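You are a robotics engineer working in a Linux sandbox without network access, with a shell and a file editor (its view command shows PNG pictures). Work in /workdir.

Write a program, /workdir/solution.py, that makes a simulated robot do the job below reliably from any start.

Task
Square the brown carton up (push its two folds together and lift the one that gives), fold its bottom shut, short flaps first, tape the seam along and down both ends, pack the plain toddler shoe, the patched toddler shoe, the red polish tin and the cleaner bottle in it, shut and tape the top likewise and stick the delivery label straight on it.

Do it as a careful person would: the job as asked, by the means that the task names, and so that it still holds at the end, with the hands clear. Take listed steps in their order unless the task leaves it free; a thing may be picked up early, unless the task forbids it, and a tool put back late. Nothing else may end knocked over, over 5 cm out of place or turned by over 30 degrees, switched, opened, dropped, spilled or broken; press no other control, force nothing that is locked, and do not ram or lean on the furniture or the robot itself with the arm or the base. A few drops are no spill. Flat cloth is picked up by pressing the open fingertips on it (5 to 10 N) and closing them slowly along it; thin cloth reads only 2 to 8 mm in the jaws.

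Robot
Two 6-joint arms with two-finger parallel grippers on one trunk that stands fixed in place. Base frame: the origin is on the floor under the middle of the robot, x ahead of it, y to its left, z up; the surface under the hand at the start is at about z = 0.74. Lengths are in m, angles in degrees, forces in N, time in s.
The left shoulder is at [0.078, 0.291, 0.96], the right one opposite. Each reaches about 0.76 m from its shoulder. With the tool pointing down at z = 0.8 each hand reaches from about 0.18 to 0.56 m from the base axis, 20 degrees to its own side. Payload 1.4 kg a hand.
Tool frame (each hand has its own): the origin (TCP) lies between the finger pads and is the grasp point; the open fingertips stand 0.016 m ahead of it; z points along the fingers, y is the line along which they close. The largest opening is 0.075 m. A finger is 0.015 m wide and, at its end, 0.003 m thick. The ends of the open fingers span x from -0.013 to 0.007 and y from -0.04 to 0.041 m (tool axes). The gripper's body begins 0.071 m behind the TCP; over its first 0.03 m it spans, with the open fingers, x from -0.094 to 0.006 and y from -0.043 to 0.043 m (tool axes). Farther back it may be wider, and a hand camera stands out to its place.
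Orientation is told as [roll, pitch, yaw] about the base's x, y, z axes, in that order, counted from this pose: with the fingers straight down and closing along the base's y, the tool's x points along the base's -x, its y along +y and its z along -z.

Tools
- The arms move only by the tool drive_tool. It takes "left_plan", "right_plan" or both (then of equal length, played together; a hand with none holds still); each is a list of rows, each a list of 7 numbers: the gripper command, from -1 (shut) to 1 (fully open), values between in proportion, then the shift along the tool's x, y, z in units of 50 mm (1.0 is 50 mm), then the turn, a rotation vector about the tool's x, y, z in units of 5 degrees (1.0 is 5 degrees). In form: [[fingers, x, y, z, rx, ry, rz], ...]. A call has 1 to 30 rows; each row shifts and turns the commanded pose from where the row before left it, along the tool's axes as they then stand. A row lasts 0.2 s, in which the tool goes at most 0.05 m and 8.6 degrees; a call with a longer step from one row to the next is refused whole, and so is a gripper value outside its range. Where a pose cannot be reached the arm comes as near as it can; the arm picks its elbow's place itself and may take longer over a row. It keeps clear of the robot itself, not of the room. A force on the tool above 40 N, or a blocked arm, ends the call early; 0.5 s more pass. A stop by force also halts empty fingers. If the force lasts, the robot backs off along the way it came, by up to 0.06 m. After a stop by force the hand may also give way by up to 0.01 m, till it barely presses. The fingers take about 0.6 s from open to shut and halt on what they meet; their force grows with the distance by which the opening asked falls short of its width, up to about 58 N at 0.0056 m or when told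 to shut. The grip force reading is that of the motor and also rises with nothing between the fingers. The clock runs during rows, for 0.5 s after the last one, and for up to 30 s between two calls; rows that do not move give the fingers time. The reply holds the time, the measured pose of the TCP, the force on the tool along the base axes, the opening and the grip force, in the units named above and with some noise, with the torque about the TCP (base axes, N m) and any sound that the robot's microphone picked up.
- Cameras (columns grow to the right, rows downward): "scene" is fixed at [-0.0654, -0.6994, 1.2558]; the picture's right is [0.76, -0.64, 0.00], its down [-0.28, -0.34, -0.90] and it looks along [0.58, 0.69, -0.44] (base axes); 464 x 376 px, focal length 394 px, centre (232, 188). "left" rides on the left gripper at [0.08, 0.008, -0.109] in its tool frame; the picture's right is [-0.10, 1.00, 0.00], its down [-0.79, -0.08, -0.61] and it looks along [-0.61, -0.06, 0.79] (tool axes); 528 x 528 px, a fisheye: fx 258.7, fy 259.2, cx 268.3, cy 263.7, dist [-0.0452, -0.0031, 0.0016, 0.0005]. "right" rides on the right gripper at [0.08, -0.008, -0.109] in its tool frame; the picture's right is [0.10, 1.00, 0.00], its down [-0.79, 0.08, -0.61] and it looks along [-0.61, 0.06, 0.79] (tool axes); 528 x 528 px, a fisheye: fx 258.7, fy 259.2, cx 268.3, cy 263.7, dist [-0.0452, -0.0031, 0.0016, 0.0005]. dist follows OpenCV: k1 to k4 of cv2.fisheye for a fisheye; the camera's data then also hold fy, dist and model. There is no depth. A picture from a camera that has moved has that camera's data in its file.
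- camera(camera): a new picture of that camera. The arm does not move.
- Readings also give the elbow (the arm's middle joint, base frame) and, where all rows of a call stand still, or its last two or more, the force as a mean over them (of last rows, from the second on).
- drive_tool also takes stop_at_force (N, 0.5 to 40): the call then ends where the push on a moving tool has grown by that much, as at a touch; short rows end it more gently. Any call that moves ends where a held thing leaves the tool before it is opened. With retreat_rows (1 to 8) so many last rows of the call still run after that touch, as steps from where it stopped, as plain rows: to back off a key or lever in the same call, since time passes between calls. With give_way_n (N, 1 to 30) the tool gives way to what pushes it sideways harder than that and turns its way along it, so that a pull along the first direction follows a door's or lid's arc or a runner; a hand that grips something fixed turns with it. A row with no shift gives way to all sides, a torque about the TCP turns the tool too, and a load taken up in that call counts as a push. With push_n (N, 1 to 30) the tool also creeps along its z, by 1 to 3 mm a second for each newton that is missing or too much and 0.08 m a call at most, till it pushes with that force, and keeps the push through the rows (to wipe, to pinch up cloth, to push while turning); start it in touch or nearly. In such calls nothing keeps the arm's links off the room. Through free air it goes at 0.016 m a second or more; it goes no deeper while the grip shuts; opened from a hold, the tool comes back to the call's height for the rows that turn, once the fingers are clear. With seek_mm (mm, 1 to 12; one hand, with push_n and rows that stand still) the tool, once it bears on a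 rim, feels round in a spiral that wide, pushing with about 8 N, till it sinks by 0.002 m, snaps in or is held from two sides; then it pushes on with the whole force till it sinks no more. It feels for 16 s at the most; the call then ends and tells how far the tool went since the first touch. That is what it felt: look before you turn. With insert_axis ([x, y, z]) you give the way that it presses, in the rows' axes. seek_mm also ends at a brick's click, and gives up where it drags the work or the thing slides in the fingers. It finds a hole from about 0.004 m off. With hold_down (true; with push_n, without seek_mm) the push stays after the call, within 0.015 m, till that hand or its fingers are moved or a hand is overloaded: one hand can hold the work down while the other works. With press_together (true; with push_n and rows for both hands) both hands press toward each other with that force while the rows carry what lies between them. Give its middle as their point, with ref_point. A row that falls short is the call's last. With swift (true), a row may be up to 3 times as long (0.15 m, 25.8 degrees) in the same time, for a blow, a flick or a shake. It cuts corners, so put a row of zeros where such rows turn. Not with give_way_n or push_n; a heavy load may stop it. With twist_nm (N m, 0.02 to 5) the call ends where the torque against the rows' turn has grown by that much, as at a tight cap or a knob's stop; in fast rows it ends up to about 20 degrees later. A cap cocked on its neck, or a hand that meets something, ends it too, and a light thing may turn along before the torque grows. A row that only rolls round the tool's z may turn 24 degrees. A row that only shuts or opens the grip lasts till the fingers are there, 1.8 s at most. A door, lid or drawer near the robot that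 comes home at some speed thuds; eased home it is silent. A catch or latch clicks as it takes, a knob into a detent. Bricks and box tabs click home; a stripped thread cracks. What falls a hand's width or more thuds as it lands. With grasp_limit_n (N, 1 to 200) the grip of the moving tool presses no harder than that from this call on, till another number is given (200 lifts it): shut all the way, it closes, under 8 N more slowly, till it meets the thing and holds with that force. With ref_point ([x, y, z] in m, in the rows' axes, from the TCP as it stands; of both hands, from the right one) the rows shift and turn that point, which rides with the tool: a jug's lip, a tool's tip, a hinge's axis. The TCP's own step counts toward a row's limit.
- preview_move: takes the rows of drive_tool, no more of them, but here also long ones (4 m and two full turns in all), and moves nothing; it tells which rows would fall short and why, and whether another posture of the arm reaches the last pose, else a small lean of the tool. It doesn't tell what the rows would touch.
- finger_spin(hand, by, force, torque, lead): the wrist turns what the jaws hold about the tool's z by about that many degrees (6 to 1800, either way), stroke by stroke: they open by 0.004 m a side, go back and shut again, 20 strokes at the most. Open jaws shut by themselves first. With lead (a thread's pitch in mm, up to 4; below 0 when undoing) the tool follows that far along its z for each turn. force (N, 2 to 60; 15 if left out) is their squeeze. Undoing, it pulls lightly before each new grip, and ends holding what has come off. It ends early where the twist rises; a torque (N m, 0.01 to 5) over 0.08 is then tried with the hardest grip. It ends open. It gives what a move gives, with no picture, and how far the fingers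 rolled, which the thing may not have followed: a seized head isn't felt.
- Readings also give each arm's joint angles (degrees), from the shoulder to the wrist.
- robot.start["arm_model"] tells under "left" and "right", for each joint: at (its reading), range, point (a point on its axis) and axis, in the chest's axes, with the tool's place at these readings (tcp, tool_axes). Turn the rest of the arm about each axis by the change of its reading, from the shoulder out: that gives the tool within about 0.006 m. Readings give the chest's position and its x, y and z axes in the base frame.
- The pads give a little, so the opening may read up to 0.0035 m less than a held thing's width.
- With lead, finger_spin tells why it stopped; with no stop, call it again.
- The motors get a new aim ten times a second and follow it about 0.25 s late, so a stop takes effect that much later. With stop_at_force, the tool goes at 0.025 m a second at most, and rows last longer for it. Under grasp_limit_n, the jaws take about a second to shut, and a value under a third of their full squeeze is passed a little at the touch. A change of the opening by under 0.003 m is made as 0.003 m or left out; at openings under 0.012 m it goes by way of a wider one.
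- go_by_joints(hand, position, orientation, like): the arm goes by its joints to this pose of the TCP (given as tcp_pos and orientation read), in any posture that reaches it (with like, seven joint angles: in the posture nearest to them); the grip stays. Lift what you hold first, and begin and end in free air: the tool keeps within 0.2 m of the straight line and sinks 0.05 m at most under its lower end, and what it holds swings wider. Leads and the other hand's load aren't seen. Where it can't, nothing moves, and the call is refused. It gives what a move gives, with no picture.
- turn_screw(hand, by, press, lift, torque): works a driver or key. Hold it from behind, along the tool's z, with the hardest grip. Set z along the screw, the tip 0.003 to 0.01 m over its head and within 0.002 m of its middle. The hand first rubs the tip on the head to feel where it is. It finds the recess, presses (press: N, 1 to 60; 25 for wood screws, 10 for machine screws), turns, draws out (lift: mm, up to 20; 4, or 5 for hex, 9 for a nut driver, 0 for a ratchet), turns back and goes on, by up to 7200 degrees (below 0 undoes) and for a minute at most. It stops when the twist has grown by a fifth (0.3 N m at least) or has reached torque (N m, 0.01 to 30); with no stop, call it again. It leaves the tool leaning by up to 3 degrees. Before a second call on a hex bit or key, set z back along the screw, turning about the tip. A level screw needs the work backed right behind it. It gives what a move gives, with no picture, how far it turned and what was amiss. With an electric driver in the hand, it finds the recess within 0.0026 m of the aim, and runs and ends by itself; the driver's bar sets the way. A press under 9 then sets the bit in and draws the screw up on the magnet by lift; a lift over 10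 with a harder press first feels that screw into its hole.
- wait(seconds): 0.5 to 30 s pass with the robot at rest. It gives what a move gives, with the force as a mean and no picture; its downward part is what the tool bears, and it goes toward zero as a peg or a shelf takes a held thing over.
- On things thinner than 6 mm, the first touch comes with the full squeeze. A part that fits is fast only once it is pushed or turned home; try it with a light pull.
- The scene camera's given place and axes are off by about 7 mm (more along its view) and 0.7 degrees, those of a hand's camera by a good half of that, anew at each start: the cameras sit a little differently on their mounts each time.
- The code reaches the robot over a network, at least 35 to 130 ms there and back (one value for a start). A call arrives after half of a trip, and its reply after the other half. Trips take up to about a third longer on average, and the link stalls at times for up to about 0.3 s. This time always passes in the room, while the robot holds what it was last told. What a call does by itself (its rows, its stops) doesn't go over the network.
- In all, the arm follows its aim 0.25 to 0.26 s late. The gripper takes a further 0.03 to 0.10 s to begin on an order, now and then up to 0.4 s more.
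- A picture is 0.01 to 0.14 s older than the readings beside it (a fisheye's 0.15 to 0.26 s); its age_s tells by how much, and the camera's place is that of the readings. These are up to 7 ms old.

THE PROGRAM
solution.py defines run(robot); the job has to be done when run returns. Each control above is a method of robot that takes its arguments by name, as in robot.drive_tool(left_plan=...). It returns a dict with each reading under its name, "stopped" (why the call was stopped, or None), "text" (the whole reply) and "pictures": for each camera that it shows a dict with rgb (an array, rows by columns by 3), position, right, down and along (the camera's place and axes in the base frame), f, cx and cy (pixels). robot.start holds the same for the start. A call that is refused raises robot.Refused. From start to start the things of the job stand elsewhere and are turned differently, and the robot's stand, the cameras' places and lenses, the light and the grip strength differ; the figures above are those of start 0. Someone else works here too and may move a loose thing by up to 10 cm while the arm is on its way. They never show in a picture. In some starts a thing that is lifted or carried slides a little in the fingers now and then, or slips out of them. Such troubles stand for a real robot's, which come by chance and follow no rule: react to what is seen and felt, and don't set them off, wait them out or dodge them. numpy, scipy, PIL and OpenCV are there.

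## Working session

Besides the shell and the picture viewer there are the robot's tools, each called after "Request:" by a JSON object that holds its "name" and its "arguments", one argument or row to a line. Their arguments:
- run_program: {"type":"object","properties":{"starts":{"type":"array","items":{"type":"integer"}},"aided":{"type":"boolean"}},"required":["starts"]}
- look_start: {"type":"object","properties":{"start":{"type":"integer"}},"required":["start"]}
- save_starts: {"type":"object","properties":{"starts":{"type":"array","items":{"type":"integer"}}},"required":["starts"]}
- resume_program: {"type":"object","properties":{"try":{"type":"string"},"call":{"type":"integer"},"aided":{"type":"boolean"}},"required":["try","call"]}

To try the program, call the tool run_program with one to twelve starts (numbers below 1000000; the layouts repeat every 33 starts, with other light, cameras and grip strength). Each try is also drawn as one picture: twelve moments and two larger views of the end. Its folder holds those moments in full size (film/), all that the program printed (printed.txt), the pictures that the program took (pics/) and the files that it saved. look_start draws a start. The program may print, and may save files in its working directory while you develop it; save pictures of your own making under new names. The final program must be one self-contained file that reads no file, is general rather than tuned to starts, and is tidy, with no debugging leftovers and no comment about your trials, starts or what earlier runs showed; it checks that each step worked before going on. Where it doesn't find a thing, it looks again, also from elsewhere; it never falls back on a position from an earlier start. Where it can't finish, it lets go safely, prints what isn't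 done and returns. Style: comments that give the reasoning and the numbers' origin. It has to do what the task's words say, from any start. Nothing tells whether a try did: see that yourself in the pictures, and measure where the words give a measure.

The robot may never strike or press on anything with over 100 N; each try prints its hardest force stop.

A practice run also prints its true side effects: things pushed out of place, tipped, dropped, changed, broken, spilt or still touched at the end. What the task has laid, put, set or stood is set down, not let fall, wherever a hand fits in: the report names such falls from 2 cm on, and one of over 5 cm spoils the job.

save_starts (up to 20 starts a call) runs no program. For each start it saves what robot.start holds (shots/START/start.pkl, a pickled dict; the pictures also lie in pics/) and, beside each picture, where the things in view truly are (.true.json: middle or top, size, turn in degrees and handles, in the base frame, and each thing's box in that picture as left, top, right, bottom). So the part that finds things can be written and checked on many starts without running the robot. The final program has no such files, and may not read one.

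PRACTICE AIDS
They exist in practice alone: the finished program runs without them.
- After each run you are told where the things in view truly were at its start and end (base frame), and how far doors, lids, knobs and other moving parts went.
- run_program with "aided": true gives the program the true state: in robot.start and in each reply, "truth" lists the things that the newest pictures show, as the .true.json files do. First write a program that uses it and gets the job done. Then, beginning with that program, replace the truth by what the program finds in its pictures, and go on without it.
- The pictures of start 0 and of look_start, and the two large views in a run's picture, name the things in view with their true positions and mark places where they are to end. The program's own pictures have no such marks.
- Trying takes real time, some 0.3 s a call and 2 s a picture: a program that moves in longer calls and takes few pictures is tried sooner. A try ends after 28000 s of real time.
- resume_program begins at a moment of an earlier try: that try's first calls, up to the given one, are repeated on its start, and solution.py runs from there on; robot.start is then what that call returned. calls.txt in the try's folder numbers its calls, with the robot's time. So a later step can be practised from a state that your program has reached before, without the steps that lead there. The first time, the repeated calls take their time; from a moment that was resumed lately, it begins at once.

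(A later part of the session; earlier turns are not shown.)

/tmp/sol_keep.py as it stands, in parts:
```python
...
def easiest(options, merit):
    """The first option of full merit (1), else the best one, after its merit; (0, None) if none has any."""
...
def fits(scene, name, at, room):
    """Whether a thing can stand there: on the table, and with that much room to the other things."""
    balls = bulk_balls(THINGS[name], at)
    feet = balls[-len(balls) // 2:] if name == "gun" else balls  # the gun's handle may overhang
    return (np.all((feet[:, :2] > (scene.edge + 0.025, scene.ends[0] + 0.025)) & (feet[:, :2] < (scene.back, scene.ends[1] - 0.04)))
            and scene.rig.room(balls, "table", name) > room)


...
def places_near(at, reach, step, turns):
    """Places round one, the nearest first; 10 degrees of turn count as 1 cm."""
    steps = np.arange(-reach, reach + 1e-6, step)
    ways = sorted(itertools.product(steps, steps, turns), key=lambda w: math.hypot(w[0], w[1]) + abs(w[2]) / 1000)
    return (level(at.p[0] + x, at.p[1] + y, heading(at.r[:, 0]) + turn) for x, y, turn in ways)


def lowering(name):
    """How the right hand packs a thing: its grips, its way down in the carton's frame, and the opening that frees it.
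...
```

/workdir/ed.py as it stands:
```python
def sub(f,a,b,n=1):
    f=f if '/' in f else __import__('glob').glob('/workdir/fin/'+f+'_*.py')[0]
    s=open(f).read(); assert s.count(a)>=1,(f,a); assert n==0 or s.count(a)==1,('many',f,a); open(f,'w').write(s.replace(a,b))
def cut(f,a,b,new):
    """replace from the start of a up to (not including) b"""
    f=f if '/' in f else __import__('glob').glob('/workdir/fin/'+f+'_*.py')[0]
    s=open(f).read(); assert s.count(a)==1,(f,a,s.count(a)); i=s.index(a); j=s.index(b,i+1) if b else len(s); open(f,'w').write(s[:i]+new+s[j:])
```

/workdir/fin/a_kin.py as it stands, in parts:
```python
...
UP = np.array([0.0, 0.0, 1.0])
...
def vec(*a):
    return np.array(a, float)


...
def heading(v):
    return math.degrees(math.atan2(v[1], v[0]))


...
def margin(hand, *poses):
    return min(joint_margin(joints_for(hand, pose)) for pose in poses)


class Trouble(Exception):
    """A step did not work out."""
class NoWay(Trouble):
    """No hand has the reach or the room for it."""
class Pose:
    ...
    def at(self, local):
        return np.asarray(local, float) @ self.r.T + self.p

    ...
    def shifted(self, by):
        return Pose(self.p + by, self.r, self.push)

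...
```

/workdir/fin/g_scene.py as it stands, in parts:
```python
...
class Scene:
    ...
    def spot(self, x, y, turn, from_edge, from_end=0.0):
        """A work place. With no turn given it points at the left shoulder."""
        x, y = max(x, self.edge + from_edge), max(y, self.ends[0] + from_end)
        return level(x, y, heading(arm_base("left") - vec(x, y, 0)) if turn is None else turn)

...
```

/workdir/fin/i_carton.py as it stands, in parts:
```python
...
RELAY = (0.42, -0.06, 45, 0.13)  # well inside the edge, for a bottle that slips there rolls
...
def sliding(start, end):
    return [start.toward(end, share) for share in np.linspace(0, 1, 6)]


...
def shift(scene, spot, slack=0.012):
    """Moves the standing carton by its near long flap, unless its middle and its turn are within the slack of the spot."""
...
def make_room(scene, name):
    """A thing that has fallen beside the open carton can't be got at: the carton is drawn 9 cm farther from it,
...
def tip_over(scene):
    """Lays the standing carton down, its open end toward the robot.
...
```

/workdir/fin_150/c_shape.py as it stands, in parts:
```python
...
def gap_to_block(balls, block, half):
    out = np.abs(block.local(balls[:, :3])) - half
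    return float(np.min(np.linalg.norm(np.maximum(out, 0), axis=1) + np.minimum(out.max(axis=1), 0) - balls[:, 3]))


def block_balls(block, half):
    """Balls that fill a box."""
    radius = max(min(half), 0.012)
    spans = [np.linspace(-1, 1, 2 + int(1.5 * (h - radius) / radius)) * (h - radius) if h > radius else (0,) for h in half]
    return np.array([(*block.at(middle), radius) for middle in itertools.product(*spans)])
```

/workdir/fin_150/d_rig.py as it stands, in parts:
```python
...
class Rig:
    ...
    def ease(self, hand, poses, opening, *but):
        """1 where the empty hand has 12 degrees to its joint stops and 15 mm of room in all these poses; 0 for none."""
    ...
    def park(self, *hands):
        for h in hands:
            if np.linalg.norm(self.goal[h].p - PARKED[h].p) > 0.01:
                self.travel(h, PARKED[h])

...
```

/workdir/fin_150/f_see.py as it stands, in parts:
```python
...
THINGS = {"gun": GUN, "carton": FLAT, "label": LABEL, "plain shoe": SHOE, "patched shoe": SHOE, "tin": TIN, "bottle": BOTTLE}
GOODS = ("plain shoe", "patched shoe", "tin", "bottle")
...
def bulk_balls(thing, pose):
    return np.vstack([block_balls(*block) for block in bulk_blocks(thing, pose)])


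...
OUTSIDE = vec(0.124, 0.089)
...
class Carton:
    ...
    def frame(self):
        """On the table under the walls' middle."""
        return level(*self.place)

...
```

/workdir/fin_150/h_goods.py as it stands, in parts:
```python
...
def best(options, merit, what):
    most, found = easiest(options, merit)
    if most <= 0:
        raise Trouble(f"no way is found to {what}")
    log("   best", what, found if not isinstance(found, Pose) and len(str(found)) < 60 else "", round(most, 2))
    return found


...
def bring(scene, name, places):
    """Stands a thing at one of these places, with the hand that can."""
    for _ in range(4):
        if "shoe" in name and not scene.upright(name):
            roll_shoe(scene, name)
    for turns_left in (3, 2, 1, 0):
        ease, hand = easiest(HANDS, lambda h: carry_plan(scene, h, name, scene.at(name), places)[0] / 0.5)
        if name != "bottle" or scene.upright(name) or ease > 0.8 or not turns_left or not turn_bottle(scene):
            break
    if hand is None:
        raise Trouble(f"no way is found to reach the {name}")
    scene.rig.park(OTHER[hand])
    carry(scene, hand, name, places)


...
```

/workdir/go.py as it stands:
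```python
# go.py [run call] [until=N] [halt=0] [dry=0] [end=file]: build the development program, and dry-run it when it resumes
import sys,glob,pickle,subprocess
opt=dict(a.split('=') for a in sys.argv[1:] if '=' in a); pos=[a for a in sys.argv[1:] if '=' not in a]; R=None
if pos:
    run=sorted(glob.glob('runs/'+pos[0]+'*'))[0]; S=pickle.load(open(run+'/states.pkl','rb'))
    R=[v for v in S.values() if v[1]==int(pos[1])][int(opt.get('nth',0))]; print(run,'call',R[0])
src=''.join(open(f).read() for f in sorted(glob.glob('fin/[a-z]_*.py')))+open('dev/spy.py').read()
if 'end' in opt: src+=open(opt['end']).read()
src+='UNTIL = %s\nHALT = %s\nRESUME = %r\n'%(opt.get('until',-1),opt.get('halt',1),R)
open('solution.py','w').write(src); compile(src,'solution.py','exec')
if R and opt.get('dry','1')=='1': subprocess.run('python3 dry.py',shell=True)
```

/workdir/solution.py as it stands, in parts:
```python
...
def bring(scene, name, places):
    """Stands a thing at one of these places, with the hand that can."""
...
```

```bash
cd /workdir && cat fin/h_goods.py
```

```text
def tipped(place, r, corner=FINGERTIP):
    """The hand's pose with axes r that has a corner of its fingertips at a place."""
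    return Pose(place - r @ corner, r)


def leaning(direction, lean):
    """Tool axes: fingers down, their ramp facing a direction, then pointing that way by `lean` degrees."""
    return rot_z(direction) @ rot(vec(0, 1, 0), -lean) @ FINGERS_DOWN


def clear_of(pose, by=0.06):
    """Where the hand comes from, and goes back to."""
    return pose.shifted(by * unit(UP - pose.r[:, 2]))


def easiest(options, merit):
    """The first option of full merit (1), else the best one, after its merit; (0, None) if none has any."""
    found = (0.0, None)
    for option in options:
        found = max(found, (merit(option), option), key=lambda f: f[0])
        if found[0] >= 1:
            break
    return found


def best(options, merit, what):
    most, found = easiest(options, merit)
    if most <= 0:
        raise NoWay(f"no way is found to {what}")
    log("   best", what, found if not isinstance(found, Pose) and len(str(found)) < 60 else "", round(most, 2))
    return found


# How a thing is held: the hand's pose in the thing's frame, the opening to come with, the least and the most
# that the jaws read on it, and their force.
Grip = collections.namedtuple("Grip", "pose opening widths force")
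PAD, PAD_TIP = vec(-0.009, 0, 0), vec(-0.003, 0, 0.011)  # the pads' middle, and their end


def shoe_grip(side, ramp, lean):
    """A shoe's sides taper, and it slips from a grip across them. So one finger goes inside and pinches the collar;
    with the hand tilted by 13 degrees, as the collar is, the shoe stays level."""
    tip = vec(-0.043 if ramp == 0 else -0.037, 0.02 * side, 0.02)
    return Grip(tipped(tip, rot(vec(1, 0, 0), 13 * side) @ leaning(ramp, lean)), 0.029, (0.0012, 0.012), 35)


def round_grip(name, direction, lean):
    """Far off, the hand leans so much that its camera nears the table: then it takes the tin with its tips, the bottle by its cap."""
    if name == "tin":
        height, width, point = (0.02, 0.058, PAD) if lean <= 52 else (0.016, 0.058, PAD_TIP)
    else:
        height, width, point = (0.05 if lean else 0.064, 0.038, PAD) if lean <= 60 else (0.08, 0.024, PAD_TIP)
    return Grip(tipped(height * UP, leaning(direction, lean), point), 0.075, (width - 0.006, width + 0.003), 20)


def lying_grip(direction, lean):
    """The fallen bottle, round its middle. Jaws that come 35 degrees askew hold it so, and read about 60 mm."""
    pose = tipped(0.02 * UP, leaning(direction, lean), (PAD + PAD_TIP) / 2)
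    return Grip(LYING_BOTTLE.lie.inverse() @ pose, 0.075, (0.03, 0.066), 20)


# The gun is carried with the camera behind it. For taping the camera has to be on the nose's side, and the grip
# near the gun's weight, 4.5 N.
GUN_CARRY = Grip(Pose((0, 0, 0.031), leaning(0, 0)), 0.06, (0.015, 0.026), 200)
GUN_WORK = GUN_CARRY._replace(pose=Pose((0.035, 0, 0.029), leaning(180, 0)))
ROLLER, ROLLER_RADIUS = vec(0.229, -0.033, 0.029), 0.008  # as felt against the carton, with the give of the grip


def gun_grip(along, ramp, lean):
    return GUN_CARRY._replace(pose=tipped(vec(along, 0, 0.028), leaning(ramp, lean), PAD))


def all_grips(name):
    """The ways to hold a thing, the steadier ones first."""
    if name == "gun":
        ways = [(0, 20), (0, 35), (0, 48), (180, 0), (180, 15), (180, 28), (0, 0), (0, -15), (180, -20), (180, -35)]
        return [GUN_CARRY, GUN_WORK] + [gun_grip(along, *way) for along in (0, 0.03, -0.035) for way in ways]
    if "shoe" in name:
        return [shoe_grip(side, ramp, lean) for lean in (0, 10, 20, 30) for ramp in (0, 180) for side in (1, -1)]
    leans = (0, 20, 35, 45, 52, 55) if name == "tin" else (0, 20, 35, 45, 52, 60, 68, 75, -45)
    return [round_grip(name, direction, lean) for lean in leans for direction in range(0, 360, 15 if lean < 50 else 5)]


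def grip_ease(scene, hand, name, at, grip):
    pose = at @ grip.pose
    return scene.rig.ease(hand, [pose, clear_of(pose)], grip.opening, name)


def take(scene, hand, name, choose):
    """Grips a thing and lifts it; `choose` gives the grip for the place where it is found. Returns that grip."""
    rig = scene.rig
    at = scene.locate(name, hand)
    for _ in range(5):
        grip = choose(at)
        rig.fingers(**{hand: grip.opening})
        rig.travel(hand, clear_of(at @ grip.pose))
        rig.settle(hand)
        # Someone may have moved it meanwhile: go on only if it is still before the fingers.
        at = scene.locate(name, hand, [scene.look(hand)])
        pose = at @ grip.pose
        if np.linalg.norm(clear_of(pose).p - rig.goal[hand].p) < 0.012 and np.linalg.norm(turn_between(pose.r, rig.goal[hand].r)) < 10:
            break
    else:
        raise Trouble(f"the {name} does not stay in one place")
    rig.move(speed=0.05, rest=1, **{hand: [clear_of(pose), pose]})
    with contextlib.suppress(Trouble):  # the pinch may lever a shoe against the table for a moment; the grip's width decides
        rig.fingers(rows=7, force=grip.force, **{hand: 0})
    check_grip(scene, hand, name, grip)
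    scene.remove(name)
    note_held(scene, hand, name, grip)
    rig.move(speed=0.06, **{hand: pose.shifted(0.045 * UP)})
    check_grip(scene, hand, name, grip)
    return grip


def note_held(scene, hand, name, grip):
    inverse = grip.pose.inverse()
    load = Load(placed(inverse, bulk_balls(THINGS[name], Pose((0, 0, 0)))))
    if name == "gun":
        load = load._replace(weight=4.5, middle=inverse.at((0.11, 0.015, 0.029)), point=inverse.at(ROLLER))
    scene.rig.load[hand], scene.held[hand] = load, (name, grip)


def check_grip(scene, hand, name, grip):
    if not grip.widths[0] < scene.rig.opening(hand) < grip.widths[1]:
        scene.dropped.add(name)  # even a grip that only missed may have knocked it over
        raise Trouble(f"the {name} is not in the {hand} hand as it should be")


def release(scene, hand, opening):
    scene.rig.load[hand], scene.held[hand] = NO_LOAD, None
    scene.rig.fingers(rows=4, **{hand: opening})


def set_down(scene, hand, to):
    rig, (name, grip) = scene.rig, scene.held[hand]
    pose = to @ grip.pose
    rig.travel(hand, pose.shifted(0.04 * UP), speed=0.15)
    rig.settle(hand)
    check_grip(scene, hand, name, grip)
    rig.move(speed=0.06, **{hand: pose.shifted(0.012 * UP)})
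    rig.load[hand] = rig.load[hand]._replace(weight=0.0)  # the table takes it over
    rig.move(speed=0.03, rest=2, **{hand: pose.shifted(0.004 * ("shoe" in name) * UP)})  # a shoe sags in the pinch
    scene.put(name, (*to.p[:2], heading(to.r[:, 0])))
    release(scene, hand, grip.opening - 0.007 * ("shoe" in name))
    rig.move(speed=0.08, **{hand: clear_of(pose)})


def fits(scene, name, at, room):
    """Whether a thing can stand there: on the table, and with that much room to the other things."""
    balls = bulk_balls(THINGS[name], at)
    feet = balls[-len(balls) // 2:] if name == "gun" else balls  # the gun's handle may overhang
    return (np.all((feet[:, :2] > (scene.edge + 0.025, scene.ends[0] + 0.025)) & (feet[:, :2] < (scene.back, scene.ends[1] - 0.04)))
            and scene.rig.room(balls, "table", name) > room)


def carry_plan(scene, hand, name, at, places, grips=None):
    """The ease with which a hand can take a thing from where it lies to one of these places, the grip and the place."""
    is_round, arrivals = name in ("tin", "bottle") and not grips, {}

    def arrival(grip):
        options = places
        if is_round:  # it may arrive turned any way
            options = (level(*to.p[:2], heading(to.p - arm_base(hand)) + turn - heading(-grip.pose.r[:, 0]))
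                       for to in places for turn in (0, 25, -25, 50, -50, 80, -80))
        return easiest(options, lambda to: grip_ease(scene, hand, name, to, grip))

    def merit(grip):
        ease, kind = grip_ease(scene, hand, name, at, grip), tuple(np.round(grip.pose.r[2], 3)) if is_round else id(grip)
        if ease > 0 and kind not in arrivals:
            arrivals[kind] = arrival(grip)[0]
        return min(ease, arrivals.get(kind, 0))

    ease, grip = easiest(grips or all_grips(name), merit)
    return ease, grip, grip and arrival(grip)[1]


def take_for(scene, hand, name, places, grips=None):
    """Takes a thing with a grip that suits one of these places, and returns that place."""
    plans = []

    def choose(at):
        plans.append(best([carry_plan(scene, hand, name, at, places, grips)], lambda plan: plan[0], f"carry the {name}"))
        return plans[-1][1]

    take(scene, hand, name, choose)
    return plans[-1][2]


def carry(scene, hand, name, places, grips=None):
    set_down(scene, hand, take_for(scene, hand, name, places, grips))


def places_near(at, reach, step, turns):
    """Places round one, the nearest first; 10 degrees of turn count as 1 cm."""
    steps = np.arange(-reach, reach + 1e-6, step)
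    ways = sorted(itertools.product(steps, steps, turns), key=lambda w: math.hypot(w[0], w[1]) + abs(w[2]) / 1000)
    return (level(at.p[0] + x, at.p[1] + y, heading(at.r[:, 0]) + turn) for x, y, turn in ways)


def turn_bottle(scene):
    """The fallen bottle can be stood up only from its cap's side: it is laid within easy reach, as nearly that way
    round as can be. Returns whether a hand could do that."""
    grips = [lying_grip(end + askew, lean) for askew in (0, 20, -20, 35, -35) for lean in (0, 20, 35, 48, 58, -20, -35, -50) for end in (0, 180)]

    def places(hand, turn):
        near = (level(*at.p[:2], heading(at.p - arm_base(hand)) + turn) @ LYING_BOTTLE.lie for at in places_near(scene.spot(*RIGHTING), 0.21, 0.03, (0,)))
        return list(itertools.islice((at for at in near if fits(scene, "bottle", at, 0.04)), 8))

    options = ((hand, places(hand, turn)) for turn in (0, 30, -30, 60, -60, 100, -100, 140, -140, 180) for hand in HANDS)
    ease, option = easiest(options, lambda o: carry_plan(scene, o[0], "bottle", scene.at("bottle"), o[1], grips)[0] / 0.3)
    if ease > 0:
        hand, to = option
        scene.rig.park(OTHER[hand])
        carry(scene, hand, "bottle", to, grips)
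        scene.dropped.add("bottle")  # it may roll
        scene.known("bottle", hand)
    return ease > 0


def roll_shoe(scene, name):
    """Takes a fallen shoe across its heel, and lets it go rolled by 60 degrees toward its sole: it sinks on to its next side."""
    rig, lie = scene.rig, scene.shapes[name].lie
    hold = lie.at((-0.03, 0, 0.02)) * (1, 1, 0) + 0.032 * UP
    grips = [Grip(lie.inverse() @ tipped(hold, leaning(end, lean), PAD_TIP), 0.066, (0.03, 0.056), 30) for lean in (0, 20, -20, 35, 48) for end in (0, 180)]
    rolls = [Pose((0, 0, 0), rot(vec(1, 0, 0), angle)) @ lie for angle in (60, -60)]
    rolls = [roll.shifted((0.008 - roll.at(np.vstack([SOLE, UPPER]))[:, 2].min()) * UP) for roll in rolls if roll.r[2, 2] > lie.r[2, 2]]
    near = (at for at in places_near(scene.spot(*RIGHTING), 0.2, 0.05, range(-150, 181, 30)) if fits(scene, name, at, 0.045))
    places = [at @ roll for at in itertools.islice(near, 150) for roll in rolls]
    hand = best(HANDS, lambda h: carry_plan(scene, h, name, scene.at(name), places, grips)[0] / 0.5, f"turn the {name} over")
    rig.park(OTHER[hand])
    to = take_for(scene, hand, name, places, grips)
    pose = (to @ scene.held[hand][1].pose).shifted(-0.008 * UP)  # on the table: else it would roll back off the lower fingertip
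    rig.travel(hand, pose.shifted(0.04 * UP), speed=0.15)
    rig.settle(hand)
    rig.move(speed=0.03, rest=2, **{hand: pose})
    scene.put(name, (*to.p[:2], heading(to.r[:, 0])))
    scene.dropped.add(name)
    release(scene, hand, rig.opening(hand) + 0.012)
    rig.move(speed=0.04, **{hand: [pose @ Pose((0, 0, -0.045)), clear_of(pose, 0.09)]})
    scene.known(name, hand)


def bring(scene, name, places):
    """Stands a thing at one of these places, with the hand that can."""
    for _ in range(4):
        if "shoe" in name and not scene.upright(name):
            roll_shoe(scene, name)
    for turns_left in (3, 2, 1, 0):
        ease, hand = easiest(HANDS, lambda h: carry_plan(scene, h, name, scene.at(name), places)[0] / 0.5)
        if name != "bottle" or scene.upright(name) or ease > 0.8 or not turns_left or not turn_bottle(scene):
            break
    if hand is None:
        raise NoWay(f"no way is found to reach the {name}")
    scene.rig.park(OTHER[hand])
    carry(scene, hand, name, places)


def lowering(name):
    """How the right hand packs a thing: its grips, its way down in the carton's frame, and the opening that frees it.

    The floor is 228 by 158 mm. The shoes lie along the long walls, the tin at their heels, and the bottle stands
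    in the lane between them. The hand is tilted toward the robot so that the wrist's motor clears the far flap.
    """
    def way(r, *steps):
        return [tipped(vec(s, f, z), rot(vec(1, 0, 0), -tilt) @ r) for s, f, z, tilt in steps]

    directions = sorted(range(-180, 180, 15), key=lambda d: abs(d - 20))
    if name == "plain shoe":
        return [shoe_grip(-1, 0, 0)], way(leaning(0, 0), (-0.025, -0.03, 0.255, 24), (-0.005, -0.045, 0.13, 27),
                                          (-0.005, -0.058, 0.05, 27), (-0.005, -0.0645, 0.039, 27)), 0.016
    if name == "patched shoe":
        return [shoe_grip(-1, 0, 0)], way(leaning(0, 0), (-0.025, -0.005, 0.255, 10), (-0.005, 0.008, 0.13, 7),
                                          (-0.005, 0.02, 0.045, 3), (-0.005, 0.026, 0.03, 2)), 0.02
    if name == "tin":
        return [round_grip(name, d, 35) for d in directions], way(leaning(180, 35), (-0.068, 0, 0.24, 10), (-0.068, -0.002, 0.08, 10),
                                                                  (-0.072, -0.004, 0.03, 12), (-0.078, -0.004, 0.018, 12)), 0.068
    return [round_grip(name, d, 0) for d in directions], way(leaning(180, 0), (0.004, -0.01, 0.275, 14), (0.004, 0, 0.13, 4),
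                                                             (0.004, 0, 0.07, 0), (0.004, 0, 0.057, 0)), 0.052


def seen_in_carton(scene, name, at, pictures):
    """Whether the pictures show a thing about there, on the carton's floor. Its shade takes off some colour."""
    def model(x):
        return placed_looks(THINGS[name].looks, level(*x).shifted(0.008 * UP))

    x, agrees = fit(pictures, model, (*at.p[:2], heading(at.r[:, 0])), (0.008, 0.008, 8), scene.on_table, halvings=2)
    keep("packed " + name, pictures, at, x)  # dev
    log("   seen", name, "q%.2f" % agrees)
    return agrees > THINGS[name].sure / 2


def pack(scene, name):
    """The left hand can't reach into the carton, nor the right one to the goods: the table between them is the relay."""
    rig, (grips, way, opening) = scene.rig, lowering(name)
    lies = scene.at(name)

    def ease(at):
        return max(grip_ease(scene, "right", name, at, grip) for grip in grips[:7])

    if np.all(abs(scene.carton.frame().local(lies.p)[:2]) < (LONG, SHORT)):  # it has slipped from the fingers over the carton
        if seen_in_carton(scene, name, lies, list(itertools.islice(scene.views("right", lies.p, 0.33, 85), 2))):
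            return scene.remove(name)
        scene.dropped.add(name)
    if ease(scene.known(name, "right")) < 0.6 or not scene.upright(name):
        turns = (0, -15, 15, -30, 30, 45) if "shoe" in name else (0,)
        relays = (at for at in places_near(scene.spot(*RELAY), 0.06, 0.02, turns) if fits(scene, name, at, 0.02) and ease(at) > 0.8)
        try:
            bring(scene, name, list(itertools.islice(relays, 60)))
        except NoWay:
            make_room(scene, name)  # for the next attempt
            raise
    rig.park("left")
    box = scene.locate_carton("right").frame()
    grip = take(scene, "right", name, lambda at: best(grips, lambda g: grip_ease(scene, "right", name, at, g), f"grip the {name}"))
    way = [box @ pose for pose in way]
    rig.travel("right", way[0], speed=0.15)
    rig.settle("right")
    check_grip(scene, "right", name, grip)
    rig.move(speed=0.06, right=way[1:-1])
    with contextlib.suppress(Trouble):  # it may come to rest a little early
        rig.move(speed=0.03, rest=1, right=way[-1])
    release(scene, "right", opening)
    lies = way[-1] @ grip.pose.inverse()
    scene.places[name] = vec(*lies.p[:2], heading(lies.r[:, 0]))
    rig.move(speed=0.08, right=[way[-1].shifted(-0.025 * way[-1].r[:, 2]), way[1], way[0]])
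    log("   packed", peek(name, box))
    if not seen_in_carton(scene, name, lies, [scene.look("right")]):
        raise Trouble(f"the {name} is not to be seen in the carton")
```

```bash
cd /workdir && sed -n 375,499p fin/i_carton.py && sed -n 140,165p fin/a_kin.py && cat fin/k_job.py
```

```text
           (58, 1, 0, 0), (70, 1, 0, -4), (80, 1, 0, -9), (90, 1, 0, -18))

    def merit(skew):
        return 0.5 + margin("right", pinch(skew, *way[0]) @ Pose((0, 0, -0.045)), *(pinch(skew, *step) for step in way)) / 12

    skew = best((-8, 0, 8, -16, 16, 24, -24, 32, 40), merit, "stand the carton up")
    way, away = [pinch(skew, *step) for step in way], pinch(skew, 90, 1, 0, -32) @ Pose((0, 0, -0.045))
    rig.fingers(right=0.05)
    rig.travel("right", way[0] @ Pose((0, 0, -0.045)))
    rig.settle("right")
    rig.move(speed=0.06, right=way[0])
    rig.fingers(rows=4, right=0)
    check_flap(rig)
    rig.load["right"], scene.outcomes = Load(weight=1.3), on_the_way(carton, standing)
    rig.move(speed=0.08, spin=25, rest=1, right=way[1:-2])
    rig.load["right"] = NO_LOAD
    rig.fingers(right=0.012)  # past its balance it settles by itself, between loose fingers
    rig.move(speed=0.06, spin=25, rest=1, right=way[-2:])
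    rig.fingers(right=0.04)
    rig.move(speed=0.08, right=away)
    scene.set_carton(standing)
    scene.outcomes = []
    scene.locate_carton("right", shear_step=3 * (carton.lower == OPEN))


def check_flap(rig):
    if not 0.001 < rig.opening("right") < 0.008:
        raise Trouble("the flap is not between the fingers")


def shift(scene, spot, slack=0.012):
    """Moves the standing carton by its near long flap, unless its middle and its turn are within the slack of the spot."""
    rig, to = scene.rig, scene.spot(*spot)
    for _ in range(3):
        carton = scene.carton
        box = carton.frame()
        if np.linalg.norm(box.p - to.p) < slack and abs(heading(to.r.T @ box.r[:, 0])) < slack / 0.003:
            return

        def pinch(at, lean, up=0.0):
            # Higher up, the wrist can't point straight down.
            return at @ Pose((0, SHORT + 0.001, carton.height() - 0.023 + up), rot(vec(1, 0, 0), -250 * up) @ leaning(180, lean))

        lean = best((0, 10, 20, 30, -10, 40, 50, 60), lambda k: 0.5 + margin("right", pinch(box, k), pinch(to, k)) / 10,
                    "reach the near flap")
        rig.fingers(right=0.05)
        rig.travel("right", pinch(box, lean, 0.05))
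        rig.move(speed=0.08, right=pinch(box, lean))
        rig.settle("right")
        rig.fingers(rows=4, right=0)
        check_flap(rig)
        rig.move(speed=0.05, spin=20, right=[pinch(at, lean, 0.005) for at in sliding(box, to)])
        rig.settle("right")
        rig.move(speed=0.05, right=pinch(to, lean))
        rig.fingers(right=0.04)
        rig.move(speed=0.08, right=pinch(to, lean, 0.05))
        scene.set_carton(carton.at((*to.p[:2], heading(to.r[:, 0]))))
        scene.locate_carton("right")


def make_room(scene, name):
    """A thing that has fallen beside the open carton can't be got at: the carton is drawn 9 cm farther from it,
    or as far as it can still be packed."""
    rig, box, lies = scene.rig, scene.carton.frame(), bulk_balls(THINGS[name], scene.at(name))
    packing, foot = [pose for packed in GOODS for pose in lowering(packed)[1]], vec(*OUTSIDE, 0.1)

    def merit(to):
        way = sliding(box, to)
        gaps = [gap_to_block(lies, at, foot) for at in way]
        if gaps[0] > 0.15 or gaps[1] <= gaps[0] or to.p[0] < scene.edge + 0.09 or margin("right", *(to @ pose for pose in packing)) < 5:
            return 0
        room = [rig.room(block_balls(at.shifted(0.012 * UP), (*OUTSIDE, 0.012)), "table", "carton", name) for at in way]
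        return (min(room) >= min(room[0], 0.015)) * (gaps[-1] - gaps[0]) / 0.09

    to = best(places_near(box, 0.15, 0.025, (0, -15, 15)), merit, f"reach the {name}")
    rig.park("left")
    shift(scene, (*to.p[:2], heading(to.r[:, 0]), 0))


def tip_over(scene):
    """Lays the standing carton down, its open end toward the robot.

    Each hand's pads straddle an end wall's upper edge near the front, and make a pivot that it swings on. They creep by
    some 4 mm meanwhile, so their front corners keep 22 mm from the wall's upper and front edges.
    """
    rig, carton, edge = scene.rig, scene.locate_carton("right"), scene.spot(*TIPPING)
    if carton.lower == SHUT:  # it has dropped that way
        return
    lying = Carton((*edge.at((0, -carton.below - 0.008, 0))[:2], heading(edge.r[:, 0])), True, SHUT, OPEN)
    far, high = OUTSIDE[1] + 0.063, carton.height() - 0.022  # the pivot, from the edge that the carton rolls on

    def pivot(angle):
        # Lifted, it hangs at 57 degrees; till then it is free to be carried to where it is to lie.
        c, s = cs(max(angle, 50))
        at = (carton.frame() @ Pose((0, far - OUTSIDE[1], 0))).toward(edge @ Pose((0, far * c - high * s, 0)), min(angle / 45, 1))
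        return at.shifted((high * cs(angle)[0] + far * cs(angle)[1] + np.interp(angle, (0, 45, 55), (0, 0.008, 0))) * UP)

    def pad(h, at, ahead, gap=0.0, push=0.0):
        inward = -SIDE[h] * at.r[:, 0]
        along = inward * (0.85 if h == "left" else 0.75) - UP - at.r[:, 1] * ahead
        r = rot_z(-0.35 * (heading(at.r[:, 0]) - 90)) @ tool_axes(along, at.r[:, 1])
        corner = EDGE_END - vec(0, 0.0375 * np.sign(r[:, 1] @ inward), 0)  # of the lower finger
        return tipped(at.p - inward * (OUTSIDE[0] + gap), r, corner).pressing(push * inward)

    way = [pivot(angle) for angle in (0, 10, 20, 30, 40, 45, 50, 55, 62, 70, 80, 90)]
    ahead = {h: best(options, lambda k: 0.3 + margin(h, *(pad(h, at, k) for at in way)) / 10, "reach the carton's ends")
             for h, options in (("left", (0.25, 0.5, 0.75, 0.0)), ("right", (1.0, 0.75, 1.25, 0.5)))}
    rig.fingers(left=0.075, right=0.075)
    rig.approach(**{h: pad(h, way[0], ahead[h], 0.025).shifted(0.015 * UP) for h in HANDS})
    rig.move(speed=0.05, **{h: pad(h, way[0], ahead[h], 0.015) for h in HANDS})
    rig.settle(*HANDS)
    rig.move(speed=0.03, rest=2, **{h: [pad(h, way[0], ahead[h], 0, push) for push in (0, 8)] for h in HANDS})
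    rolled_on = Carton(lying.place + (0.2, 0, 0), False, SHUT, OPEN)
    scene.outcomes = on_the_way(carton, lying) + on_the_way(lying, rolled_on)
    rig.move(speed=0.05, spin=25, rest=2, **{h: [pad(h, at, ahead[h], 0, 8) for at in way[1:]] for h in HANDS})
    # With nothing between them, the soft wrists bring the hands some 35 mm nearer.
    nearer = sum(SIDE[h] * way[-1].r[:, 0] @ (rig.goal[h].p - rig.pose(h).p) for h in HANDS)
    log("   nearer", round(nearer, 4))
    rig.move(speed=0.04, **{h: [pad(h, way[-1], ahead[h]), pad(h, way[-1], ahead[h], 0.03).shifted(0.015 * UP)] for h in HANDS})
    if nearer > 0.022:
        raise Trouble("the carton has slipped from between the hands")
    scene.set_carton(lying)
    scene.outcomes = []
    rig.park("left")
    scene.locate_carton("right")
def joint_margin(q):
    """Degrees left to the nearest joint stop; below 0 beyond one, or out of reach. The elbow is straight at 14."""
    return -90.0 if q is None else float(min(np.min(q - JOINT_LO), np.min(JOINT_HI - q), (q[2] - 20) / 2))


def margin(hand, *poses):
    return min(joint_margin(joints_for(hand, pose)) for pose in poses)


class Trouble(Exception):
    """A step did not work out."""


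class NoWay(Trouble):
    """No hand has the reach or the room for it."""


class Pose:
    """A place and axes in the base frame; for a hand also the force that it is to press with there."""

    def __init__(self, p, r=np.eye(3), push=(0, 0, 0)):
        self.p, self.r, self.push = np.array(p, float), np.array(r, float), np.array(push, float)

    def __matmul__(self, other):
        return Pose(self.at(other.p), self.r @ other.r, self.push)



def put_gun_back(scene):
    def away():  # at its handle or at its roll; 5 cm and 30 degrees are allowed
        ends = cuboid((0, 0.125), (0,), (0,))
        return np.linalg.norm(scene.at("gun").at(ends) - scene.home.at(ends), axis=1).max() > 0.029

    if scene.home is None:
        return
    right_gun(scene)
    if away():
        scene.rig.park("left")
        carry(scene, "right", "gun", list(places_near(scene.home, 0.01, 0.01, (0, -5, 5))))
        scene.locate("gun", "right")
        if away():
            raise Trouble("the gun does not lie where it was found")


# Each step: what it does, the function and its further arguments, and how many steps to go back if it fails.
STEPS = (("look round", (Scene.survey,), 0),
         ("put the tape gun aside", (put_gun_aside,), 0),
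         ("put the goods aside", (put_goods_aside,), 0),
         ("slide the flat carton into reach", (slide_flat,), 0),
         ("square the carton up", (square_up,), 1),
         ("stand it bottom up", (stand_up, FIRST_STAND), 0),
         ("fold the short bottom flaps", (fold_short, FIRST_STAND), 0),
         ("bring it between the hands", (shift, SEALING), 0),
         ("have the tape gun ready", (put_gun_aside,), 0),
         ("fold the long bottom flaps", (fold_long,), 0),
         ("tape the bottom", (tape,), 2),
         ("put the tape gun aside again", (put_gun_aside,), 0),
         ("tip the carton over", (tip_over,), 0),
         ("stand it upright", (stand_up, PACKING), 0),
         *((f"pack the {name}", (pack, name), 0) for name in GOODS),
         ("bring the carton between the hands", (shift, SEALING), 0),
         ("fold the short top flaps", (fold_short, SEALING), 0),
         ("set it straight again", (shift, SEALING), 0),
         ("have the tape gun ready again", (put_gun_aside,), 0),
         ("fold the long top flaps", (fold_long,), 0),
         ("tape the top", (tape,), 2),
         ("put the tape gun down", (put_gun_down,), 0),
         ("stick the label on", (stick_label,), 0),
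         ("see that the label lies straight", (check_label,), 0),
         ("put the tape gun back", (put_gun_back,), 0),
         ("take the hands away", (lambda scene: scene.rig.park(*HANDS),), 0))


def let_go(scene):
    """After a setback: draws the hands back, puts down what they still hold, and parks them.

    A hand that holds flaps down stays, unless the gun has fallen: getting that back takes room.
    """
    rig = scene.rig

    def loosen(h):
        if scene.held[h]:
            name, grip = scene.held[h]
            rig.fingers(rows=5, force=grip.force, **{h: 0})
            if grip.widths[0] < rig.opening(h) < grip.widths[1]:
                return
            under = rig.pose(h) @ grip.pose.inverse()
            scene.put(name, (*under.p[:2], heading(under.r[:, 0])))  # it has fallen about there
            scene.dropped.add(name)
        release(scene, h, max(rig.opening(h) + 0.012, 0.02))

    def draw_back(h):
        if np.linalg.norm(rig.pose(h).p - PARKED[h].p) > 0.03:
            rig.move(speed=0.05, **{h: clear_of(rig.pose(h), 0.03)})

    def unload(h):
        if scene.held[h]:
            name, grip = scene.held[h]
            places = (at @ scene.shapes[name].lie for at in places_near(level(*scene.places[name]), 0.12, 0.02, (0, -20, 20)))
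            set_down(scene, h, best(places, lambda at: fits(scene, name, at, 0.01) and grip_ease(scene, h, name, at, grip), f"put the {name} down"))

    def attempt(action, argument):
        with contextlib.suppress(Exception):  # each of these is worth doing even if the one before has failed
            action(argument)

    def free_hands():
        return ("right",) if holds_flaps(scene) else HANDS

    for hand in free_hands():
        attempt(loosen, hand)
    if scene.untaped and ("gun" in scene.dropped or not holds_flaps(scene)):
        attempt(free_flaps, scene)
    for action, hand in itertools.product((draw_back, unload, rig.park), free_hands()):
        attempt(action, hand)
    if scene.carton:
        attempt(scene.locate_carton, "right")


def run(robot):
    robot = spied(robot)  # dev
    scene, done, setbacks = Scene(Rig(robot)), 0, collections.Counter()
    done = resumed(scene)  # dev
    while done < len(STEPS):
        what, (step, *arguments), back = STEPS[done]
        if checkpoint(scene, done): return  # dev
        try:
            step(scene, *arguments)
            done += 1
        except Exception as trouble:  # whatever it is, a refused call too: the hands have to let go safely
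            print(f"Trying to {what}: {trouble}")
            if halted(scene, trouble): return  # dev
            setbacks[done] += 1
            if setbacks[done] > 5:
                scene.hold = None
                # The last two steps tidy up, and are still tried.
                following = max(done + 1, len(STEPS) - 2)
                print("Not done:", "; ".join(what for what, _, _ in STEPS[done:following]))
                done = following
            else:
                done -= back
            let_go(scene)
```

```bash
cd /workdir && cat t_drop.py && cat ed.py
```

```text
# dry Monte Carlo: a good lies at a random place along its way; does pack() find a plan?
import sys,re,pickle,glob,os,time,numpy as np
s=open('/workdir/dry.py').read().split("if __name__")[0]
s=s.replace("ns['DRY']=ns['HALT']=True;","ns['DRY']=True; ns['HALT']=False;").replace("    try: g.run(Fake())","    hook(g,ns)\n    try: g.run(Fake())")
s=s[:s.index("    L=open('log.txt')")]+"    return open('log.txt').read()\n"
exec(s)
first,last=int(sys.argv[1]),int(sys.argv[2])
runs=[r for r in sorted(glob.glob('/workdir/runs/15[12]_start*')) if '396' not in r]
for seed in range(first,last):
    rng=np.random.default_rng(seed); run=runs[rng.integers(len(runs))]; step=int(rng.integers(14,18))
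    R=[v for v in pickle.load(open(run+'/states.pkl','rb')).values() if v[1]==step][0]; info=[]
    def hook(g,ns):
        ns['UNTIL']=step+1; name=g.GOODS[step-14]; res=ns['resumed']
        def resumed(sc):
            n=res(sc); sc=ns['SPY'].scene
            shapes=g.FALLEN.get(name,[g.THINGS[name]]); k=0 if rng.random()<0.45 else int(rng.integers(len(shapes)))
            if name=='bottle' and rng.random()<0.5: k=1
            a,b,c=sc.at(name).p,sc.spot(*g.RELAY).p,sc.carton.frame().p
            for _ in range(500):
                p=(a+(b-a)*rng.random() if rng.random()<0.4 else b+(c-b)*rng.random())+rng.normal(size=3)*0.045
                sc.put(name,(p[0],p[1],rng.uniform(-180,180)),shapes[k])
                balls=g.bulk_balls(g.THINGS[name],sc.at(name))
                if p[0]>sc.edge+0.03 and sc.rig.room(balls,'table',name)>0: break
            info.append('%s lie%d %s gap%d'%(name,k,np.round(sc.places[name],2),1000*g.gap_to_block(balls,*sc.carton.block())))
            near=sorted((round(1000*g.gap_to_block(balls,*b)),k) for k,b in sc.rig.blocks.items() if not k.startswith((name,'table')))[:2]
            info.append(str(near)+' E%.2f'%sc.edge)
            return n
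        ns['resumed']=resumed
    t0=time.time(); L=one(R,'mc%d'%(first)); T=[l[9:110] for l in L.split('\n') if l.startswith('TROUBLE')]
    print(seed,os.path.basename(run),*info,'%.0fs'%(time.time()-t0),'FAIL' if len(T)>5 else 'ok',len(T),'|'.join(dict.fromkeys(T)),flush=True)
def sub(f,a,b,n=1):
    f=f if '/' in f else __import__('glob').glob('/workdir/fin/'+f+'_*.py')[0]
    s=open(f).read(); assert s.count(a)>=1,(f,a); assert n==0 or s.count(a)==1,('many',f,a); open(f,'w').write(s.replace(a,b))
def cut(f,a,b,new):
    """replace from the start of a up to (not including) b"""
    f=f if '/' in f else __import__('glob').glob('/workdir/fin/'+f+'_*.py')[0]
    s=open(f).read(); assert s.count(a)==1,(f,a,s.count(a)); i=s.index(a); j=s.index(b,i+1) if b else len(s); open(f,'w').write(s[:i]+new+s[j:])
```

```bash
cd /workdir && python3 - <<'E'
from ed import *
sub('a','''class NoWay(Trouble):
    """No hand has the reach or the room for it."""


''','')
sub('h','raise NoWay(f"no way is found to {what}")','raise Trouble(f"no way is found to {what}")')
sub('h','raise NoWay(f"no way is found to reach the {name}")','raise Trouble(f"no way is found to reach the {name}")')
cut('h','''        turns = (0, -15, 15, -30, 30, 45) if "shoe"''','''    rig.park("left")
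    box =''','''        make_room(scene, name)
        turns = (0, -15, 15, -30, 30, 45) if "shoe" in name else (0,)
        relays = (at for at in places_near(scene.spot(*RELAY), 0.06, 0.02, turns) if fits(scene, name, at, 0.02) and ease(at) > 0.8)
        bring(scene, name, list(itertools.islice(relays, 60)))
''')
cut('i','def make_room(scene, name):','def tip_over(scene):','''def make_room(scene, name):
    """The hand needs about 4 cm beside a thing. If one has fallen nearer to the open carton than that, the carton is
    drawn 9 cm farther from it, or as far as it can still be packed."""
    rig, box, lies = scene.rig, scene.carton.frame(), bulk_balls(THINGS[name], scene.at(name))
    packing, foot = [pose for packed in GOODS for pose in lowering(packed)[1]], vec(*OUTSIDE, 0.1)

    def merit(to):
        way = sliding(box, to)
        gaps = [gap_to_block(lies, at, foot) for at in way]
        if gaps[1] <= gaps[0] or to.p[0] < scene.edge + 0.09 or margin("right", *(to @ pose for pose in packing)) < 5:
            return 0
        room = [rig.room(block_balls(at.shifted(0.012 * UP), (*OUTSIDE, 0.012)), "table", "carton", name) for at in way]
        return (min(room) >= min(room[0], 0.015)) * (gaps[-1] - gaps[0]) / 0.09

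    if gap_to_block(lies, box, foot) < 0.04:
        gain, to = easiest(places_near(box, 0.15, 0.025, (0, -15, 15)), merit)
        if gain > 0.2:
            rig.park("left")
            shift(scene, (*to.p[:2], heading(to.r[:, 0]), 0))


''')
E
grep -n "def gap_to_block" -A8 fin/*.py; grep -n "def sliding" -A8 fin/*.py; python3 go.py halt=0; (timeout 500 python3 t_drop.py 301 302 > v/d1.txt; timeout 400 python3 t_drop.py 0 25 >> v/d1.txt) & (timeout 520 python3 t_drop.py 25 50 > v/d2.txt); wait; cut -c1-220 v/d1.txt v/d2.txt
```

```text
fin/c_shape.py:48:def gap_to_block(balls, block, half):
fin/c_shape.py-49-    out = np.abs(block.local(balls[:, :3])) - half
fin/c_shape.py-50-    return float(np.min(np.linalg.norm(np.maximum(out, 0), axis=1) + np.minimum(out.max(axis=1), 0) - balls[:, 3]))
fin/c_shape.py-51-
fin/c_shape.py-52-
fin/c_shape.py-53-def block_balls(block, half):
fin/c_shape.py-54-    """Balls that fill a box."""
fin/c_shape.py-55-    radius = max(min(half), 0.012)
fin/c_shape.py-56-    spans = [np.linspace(-1, 1, 2 + int(1.5 * (h - radius) / radius)) * (h - radius) if h > radius else (0,) for h in half]
fin/i_carton.py:18:def sliding(start, end):
fin/i_carton.py-19-    return [start.toward(end, share) for share in np.linspace(0, 1, 6)]
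fin/i_carton.py-20-
fin/i_carton.py-21-
fin/i_carton.py-22-def fold_axes(lean, ahead):
fin/i_carton.py-23-    """In the flat carton's frame: the back of the shut fingers toward a fold, pointing to the right by `lean`."""
fin/i_carton.py-24-    return rot(vec(0, 1, 0), -lean) @ leaning(90, ahead)
fin/i_carton.py-25-
fin/i_carton.py-26-
301 151_start366 patched shoe lie0 [   0.41   -0.12 -165.13] gap7 [(7, 'carton'), (175, 'stand')] E0.22 2s ok 0 
0 152_start407 tin lie0 [ 0.67  0.06 82.62] gap269 [(40, 'label 0'), (91, 'instructions')] E0.26 1s ok 0 
1 151_start389 tin lie0 [  0.48  -0.03 -32.69] gap91 [(92, 'carton'), (227, 'bottle 0')] E0.30 0s ok 0 
2 152_start407 patched shoe lie0 [   0.5    -0.03 -160.15] gap79 [(56, 'bottle 0'), (80, 'carton')] E0.26 1s ok 0 
3 152_start406 plain shoe lie0 [ 0.42 -0.1  31.25] gap6 [(7, 'carton'), (113, 'bottle 0')] E0.22 1s ok 0 
4 152_start402 bottle lie1 [ 0.38 -0.14 15.82] gap0 [(1, 'carton'), (159, 'stand')] E0.27 5s ok 0 
5 152_start401 bottle lie1 [  0.35   0.1  179.7 ] gap247 [(74, 'label 0'), (156, 'stand')] E0.16 1s ok 0 
6 151_start389 tin lie0 [  0.47   0.05 -61.21] gap169 [(166, 'label 0'), (170, 'carton')] E0.30 0s ok 0 
7 152_start409 tin lie0 [0.36 0.22 5.36] gap358 [(62, 'label 0'), (119, 'bottle 0')] E0.17 1s ok 0 
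8 152_start402 patched shoe lie0 [  0.41  -0.08 112.98] gap10 [(10, 'carton'), (80, 'tin 0')] E0.27 1s ok 0 
9 151_start379 bottle lie0 [   0.45   -0.1  -132.2 ] gap34 [(34, 'carton'), (265, 'stand')] E0.30 2s ok 0 
10 152_start405 bottle lie0 [  0.49   0.1  -26.82] gap236 [(148, 'label 0'), (221, 'instructions')] E0.25 1s ok 0 
11 151_start362 plain shoe lie2 [  0.31   0.2  161.4 ] gap318 [(3, 'patched shoe 0'), (73, 'stand')] E0.22 4s FAIL 6 no way is found to turn the plain shoe over | best < roll_shoe < bring < pack
12 152_start399 patched shoe lie0 [  0.31   0.07 142.67] gap174 [(81, 'stand'), (162, 'tin 0')] E0.22 0s ok 0 
13 152_start408 bottle lie1 [  0.5   -0.05 174.53] gap81 [(57, 'instructions'), (82, 'carton')] E0.21 2s ok 0 
14 151_start362 bottle lie0 [  0.39  -0.06 171.88] gap85 [(85, 'carton'), (204, 'stand')] E0.22 1s ok 0 
15 152_start409 tin lie0 [  0.44   0.22 -55.67] gap343 [(6, 'label 0'), (52, 'bottle 0')] E0.17 2s ok 0 
16 152_start394 tin lie0 [  0.43   0.01 174.59] gap137 [(87, 'label 0'), (124, 'bottle 0')] E0.17 1s ok 0 
17 152_start405 bottle lie0 [   0.52    0.1  -174.5 ] gap241 [(148, 'label 0'), (192, 'instructions')] E0.25 2s ok 0 
18 152_start408 patched shoe lie3 [ 0.46 -0.07 -8.87] gap46 [(47, 'carton'), (80, 'instructions')] E0.21 3s ok 0 
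19 152_start398 patched shoe lie1 [  0.38   0.13 -67.8 ] gap223 [(127, 'tin 0'), (165, 'instructions')] E0.21 1s ok 0 
20 152_start408 patched shoe lie3 [  0.42  -0.09 -11.73] gap20 [(20, 'carton'), (101, 'tin 0')] E0.21 2s ok 0 
21 151_start367 bottle lie1 [ 0.4  -0.06 71.61] gap44 [(44, 'carton'), (201, 'stand')] E0.17 1s ok 0 
22 152_start405 patched shoe lie0 [  0.47  -0.05 121.31] gap47 [(47, 'carton'), (165, 'bottle 0')] E0.25 1s ok 0 
23 151_start327 tin lie0 [   0.68   -0.02 -101.51] gap163 [(119, 'instructions'), (163, 'carton')] E0.36 1s ok 0 
24 151_start378 patched shoe lie0 [ 0.44 -0.07 51.34] gap35 [(36, 'carton'), (180, 'tin 0')] E0.35 1s ok 0 
25 151_start393 plain shoe lie0 [ 0.46  0.3  45.51] gap395 [(39, 'patched shoe 0'), (48, 'bottle 0')] E0.36 1s ok 0 
26 152_start407 patched shoe lie0 [   0.47   -0.03 -119.09] gap53 [(27, 'bottle 0'), (54, 'carton')] E0.26 1s ok 0 
27 151_start327 tin lie0 [   0.66    0.03 -108.38] gap193 [(136, 'instructions'), (168, 'label 0')] E0.36 1s ok 0 
28 152_start401 bottle lie1 [  0.37   0.1  102.65] gap209 [(90, 'label 0'), (184, 'stand')] E0.16 1s ok 0 
29 152_start409 plain shoe lie0 [   0.34    0.17 -171.56] gap309 [(30, 'tin 0'), (32, 'patched shoe 0')] E0.17 1s ok 0 
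30 151_start361 plain shoe lie0 [   0.38    0.04 -136.27] gap148 [(8, 'patched shoe 0'), (32, 'label 0')] E0.17 1s ok 0 
31 152_start394 bottle lie0 [  0.55  -0.03 -27.22] gap132 [(85, 'instructions'), (130, 'label 0')] E0.17 4s ok 0 
32 152_start408 plain shoe lie1 [  0.43  -0.07 -32.96] gap24 [(25, 'carton'), (93, 'tin 0')] E0.21 2s ok 0 
33 152_start408 patched shoe lie3 [   0.39   -0.07 -174.44] gap74 [(66, 'tin 0'), (74, 'carton')] E0.21 5s ok 0 
34 151_start351 plain shoe lie0 [   0.46    0.02 -177.08] gap144 [(47, 'patched shoe 0'), (59, 'tin 0')] E0.30 1s ok 0 
35 151_start361 patched shoe lie3 [   0.33   -0.   -164.29] gap153 [(91, 'stand'), (98, 'label 0')] E0.17 2s ok 0 
36 151_start378 plain shoe lie0 [  0.56   0.16 156.39] gap270 [(14, 'label 0'), (33, 'patched shoe 0')] E0.35 1s ok 0 
37 151_start362 tin lie0 [   0.49   -0.   -156.8 ] gap120 [(72, 'bottle 0'), (121, 'carton')] E0.22 1s ok 0 
38 151_start366 patched shoe lie0 [  0.39   0.03 119.81] gap130 [(131, 'carton'), (132, 'tin 0')] E0.22 0s ok 0 
39 152_start410 tin lie0 [  0.37   0.2  -97.5 ] gap327 [(101, 'label 0'), (169, 'bottle 0')] E0.26 1s ok 0 
40 152_start394 tin lie0 [  0.37  -0.12 -58.18] gap16 [(16, 'carton'), (173, 'stand')] E0.17 2s ok 0 
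41 152_start401 bottle lie1 [ 0.41 -0.09 30.11] gap34 [(34, 'carton'), (182, 'instructions')] E0.16 5s ok 0 
42 151_start361 bottle lie0 [   0.36   -0.08 -133.88] gap77 [(78, 'carton'), (179, 'stand')] E0.17 1s ok 0 
43 151_start393 tin lie0 [  0.43   0.01 -85.07] gap140 [(141, 'carton'), (233, 'stand')] E0.36 0s ok 0 
44 152_start401 plain shoe lie0 [   0.38   -0.05 -109.02] gap41 [(42, 'carton'), (62, 'tin 0')] E0.16 1s ok 0 
45 152_start409 tin lie0 [   0.35   -0.11 -124.59] gap27 [(28, 'carton'), (152, 'stand')] E0.17 1s ok 0 
46 151_start393 bottle lie1 [   0.46    0.11 -160.01] gap242 [(126, 'label 0'), (243, 'carton')] E0.36 1s ok 0 
47 151_start361 tin lie0 [  0.36  -0.12 128.79] gap18 [(19, 'carton'), (157, 'stand')] E0.17 2s ok 0 
48 151_start361 patched shoe lie2 [   0.33    0.01 -115.33] gap121 [(74, 'label 0'), (122, 'carton')] E0.17 2s ok 0 
49 151_start327 patched shoe lie0 [  0.48   0.07 156.06] gap176 [(98, 'tin 0'), (159, 'label 0')] E0.36 1s ok 0 
```

```bash
cd /workdir && cp -r fin fin_153 && python3 go.py 152_start396 14 nth=1 halt=0; grep -v '^#' runs/152_start396/log.txt | grep -n "STEP\|TROUBLE" | tail -20 | cut -c1-200
```

```text
resume dry to step 23 9s over 23r:11.7 out {23: 14} 23:TROUBLE  the right hand cannot reach [0.254 0.091 0.862] | _command < _command < command < move < roll < tape
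runs/152_start396 call 413
131:TROUBLE  a move was stopped: stopped in row 6 (right hand): the held thing left the tool; the commanded pose is now the measured one | _play < move < travel < pack
135:TROUBLE  no way is found to reach the plain shoe | bring < pack
138:TROUBLE  no way is found to reach the plain shoe | bring < pack
141:TROUBLE  no way is found to reach the plain shoe | bring < pack
144:TROUBLE  no way is found to reach the plain shoe | bring < pack
147:TROUBLE  no way is found to reach the plain shoe | bring < pack
```

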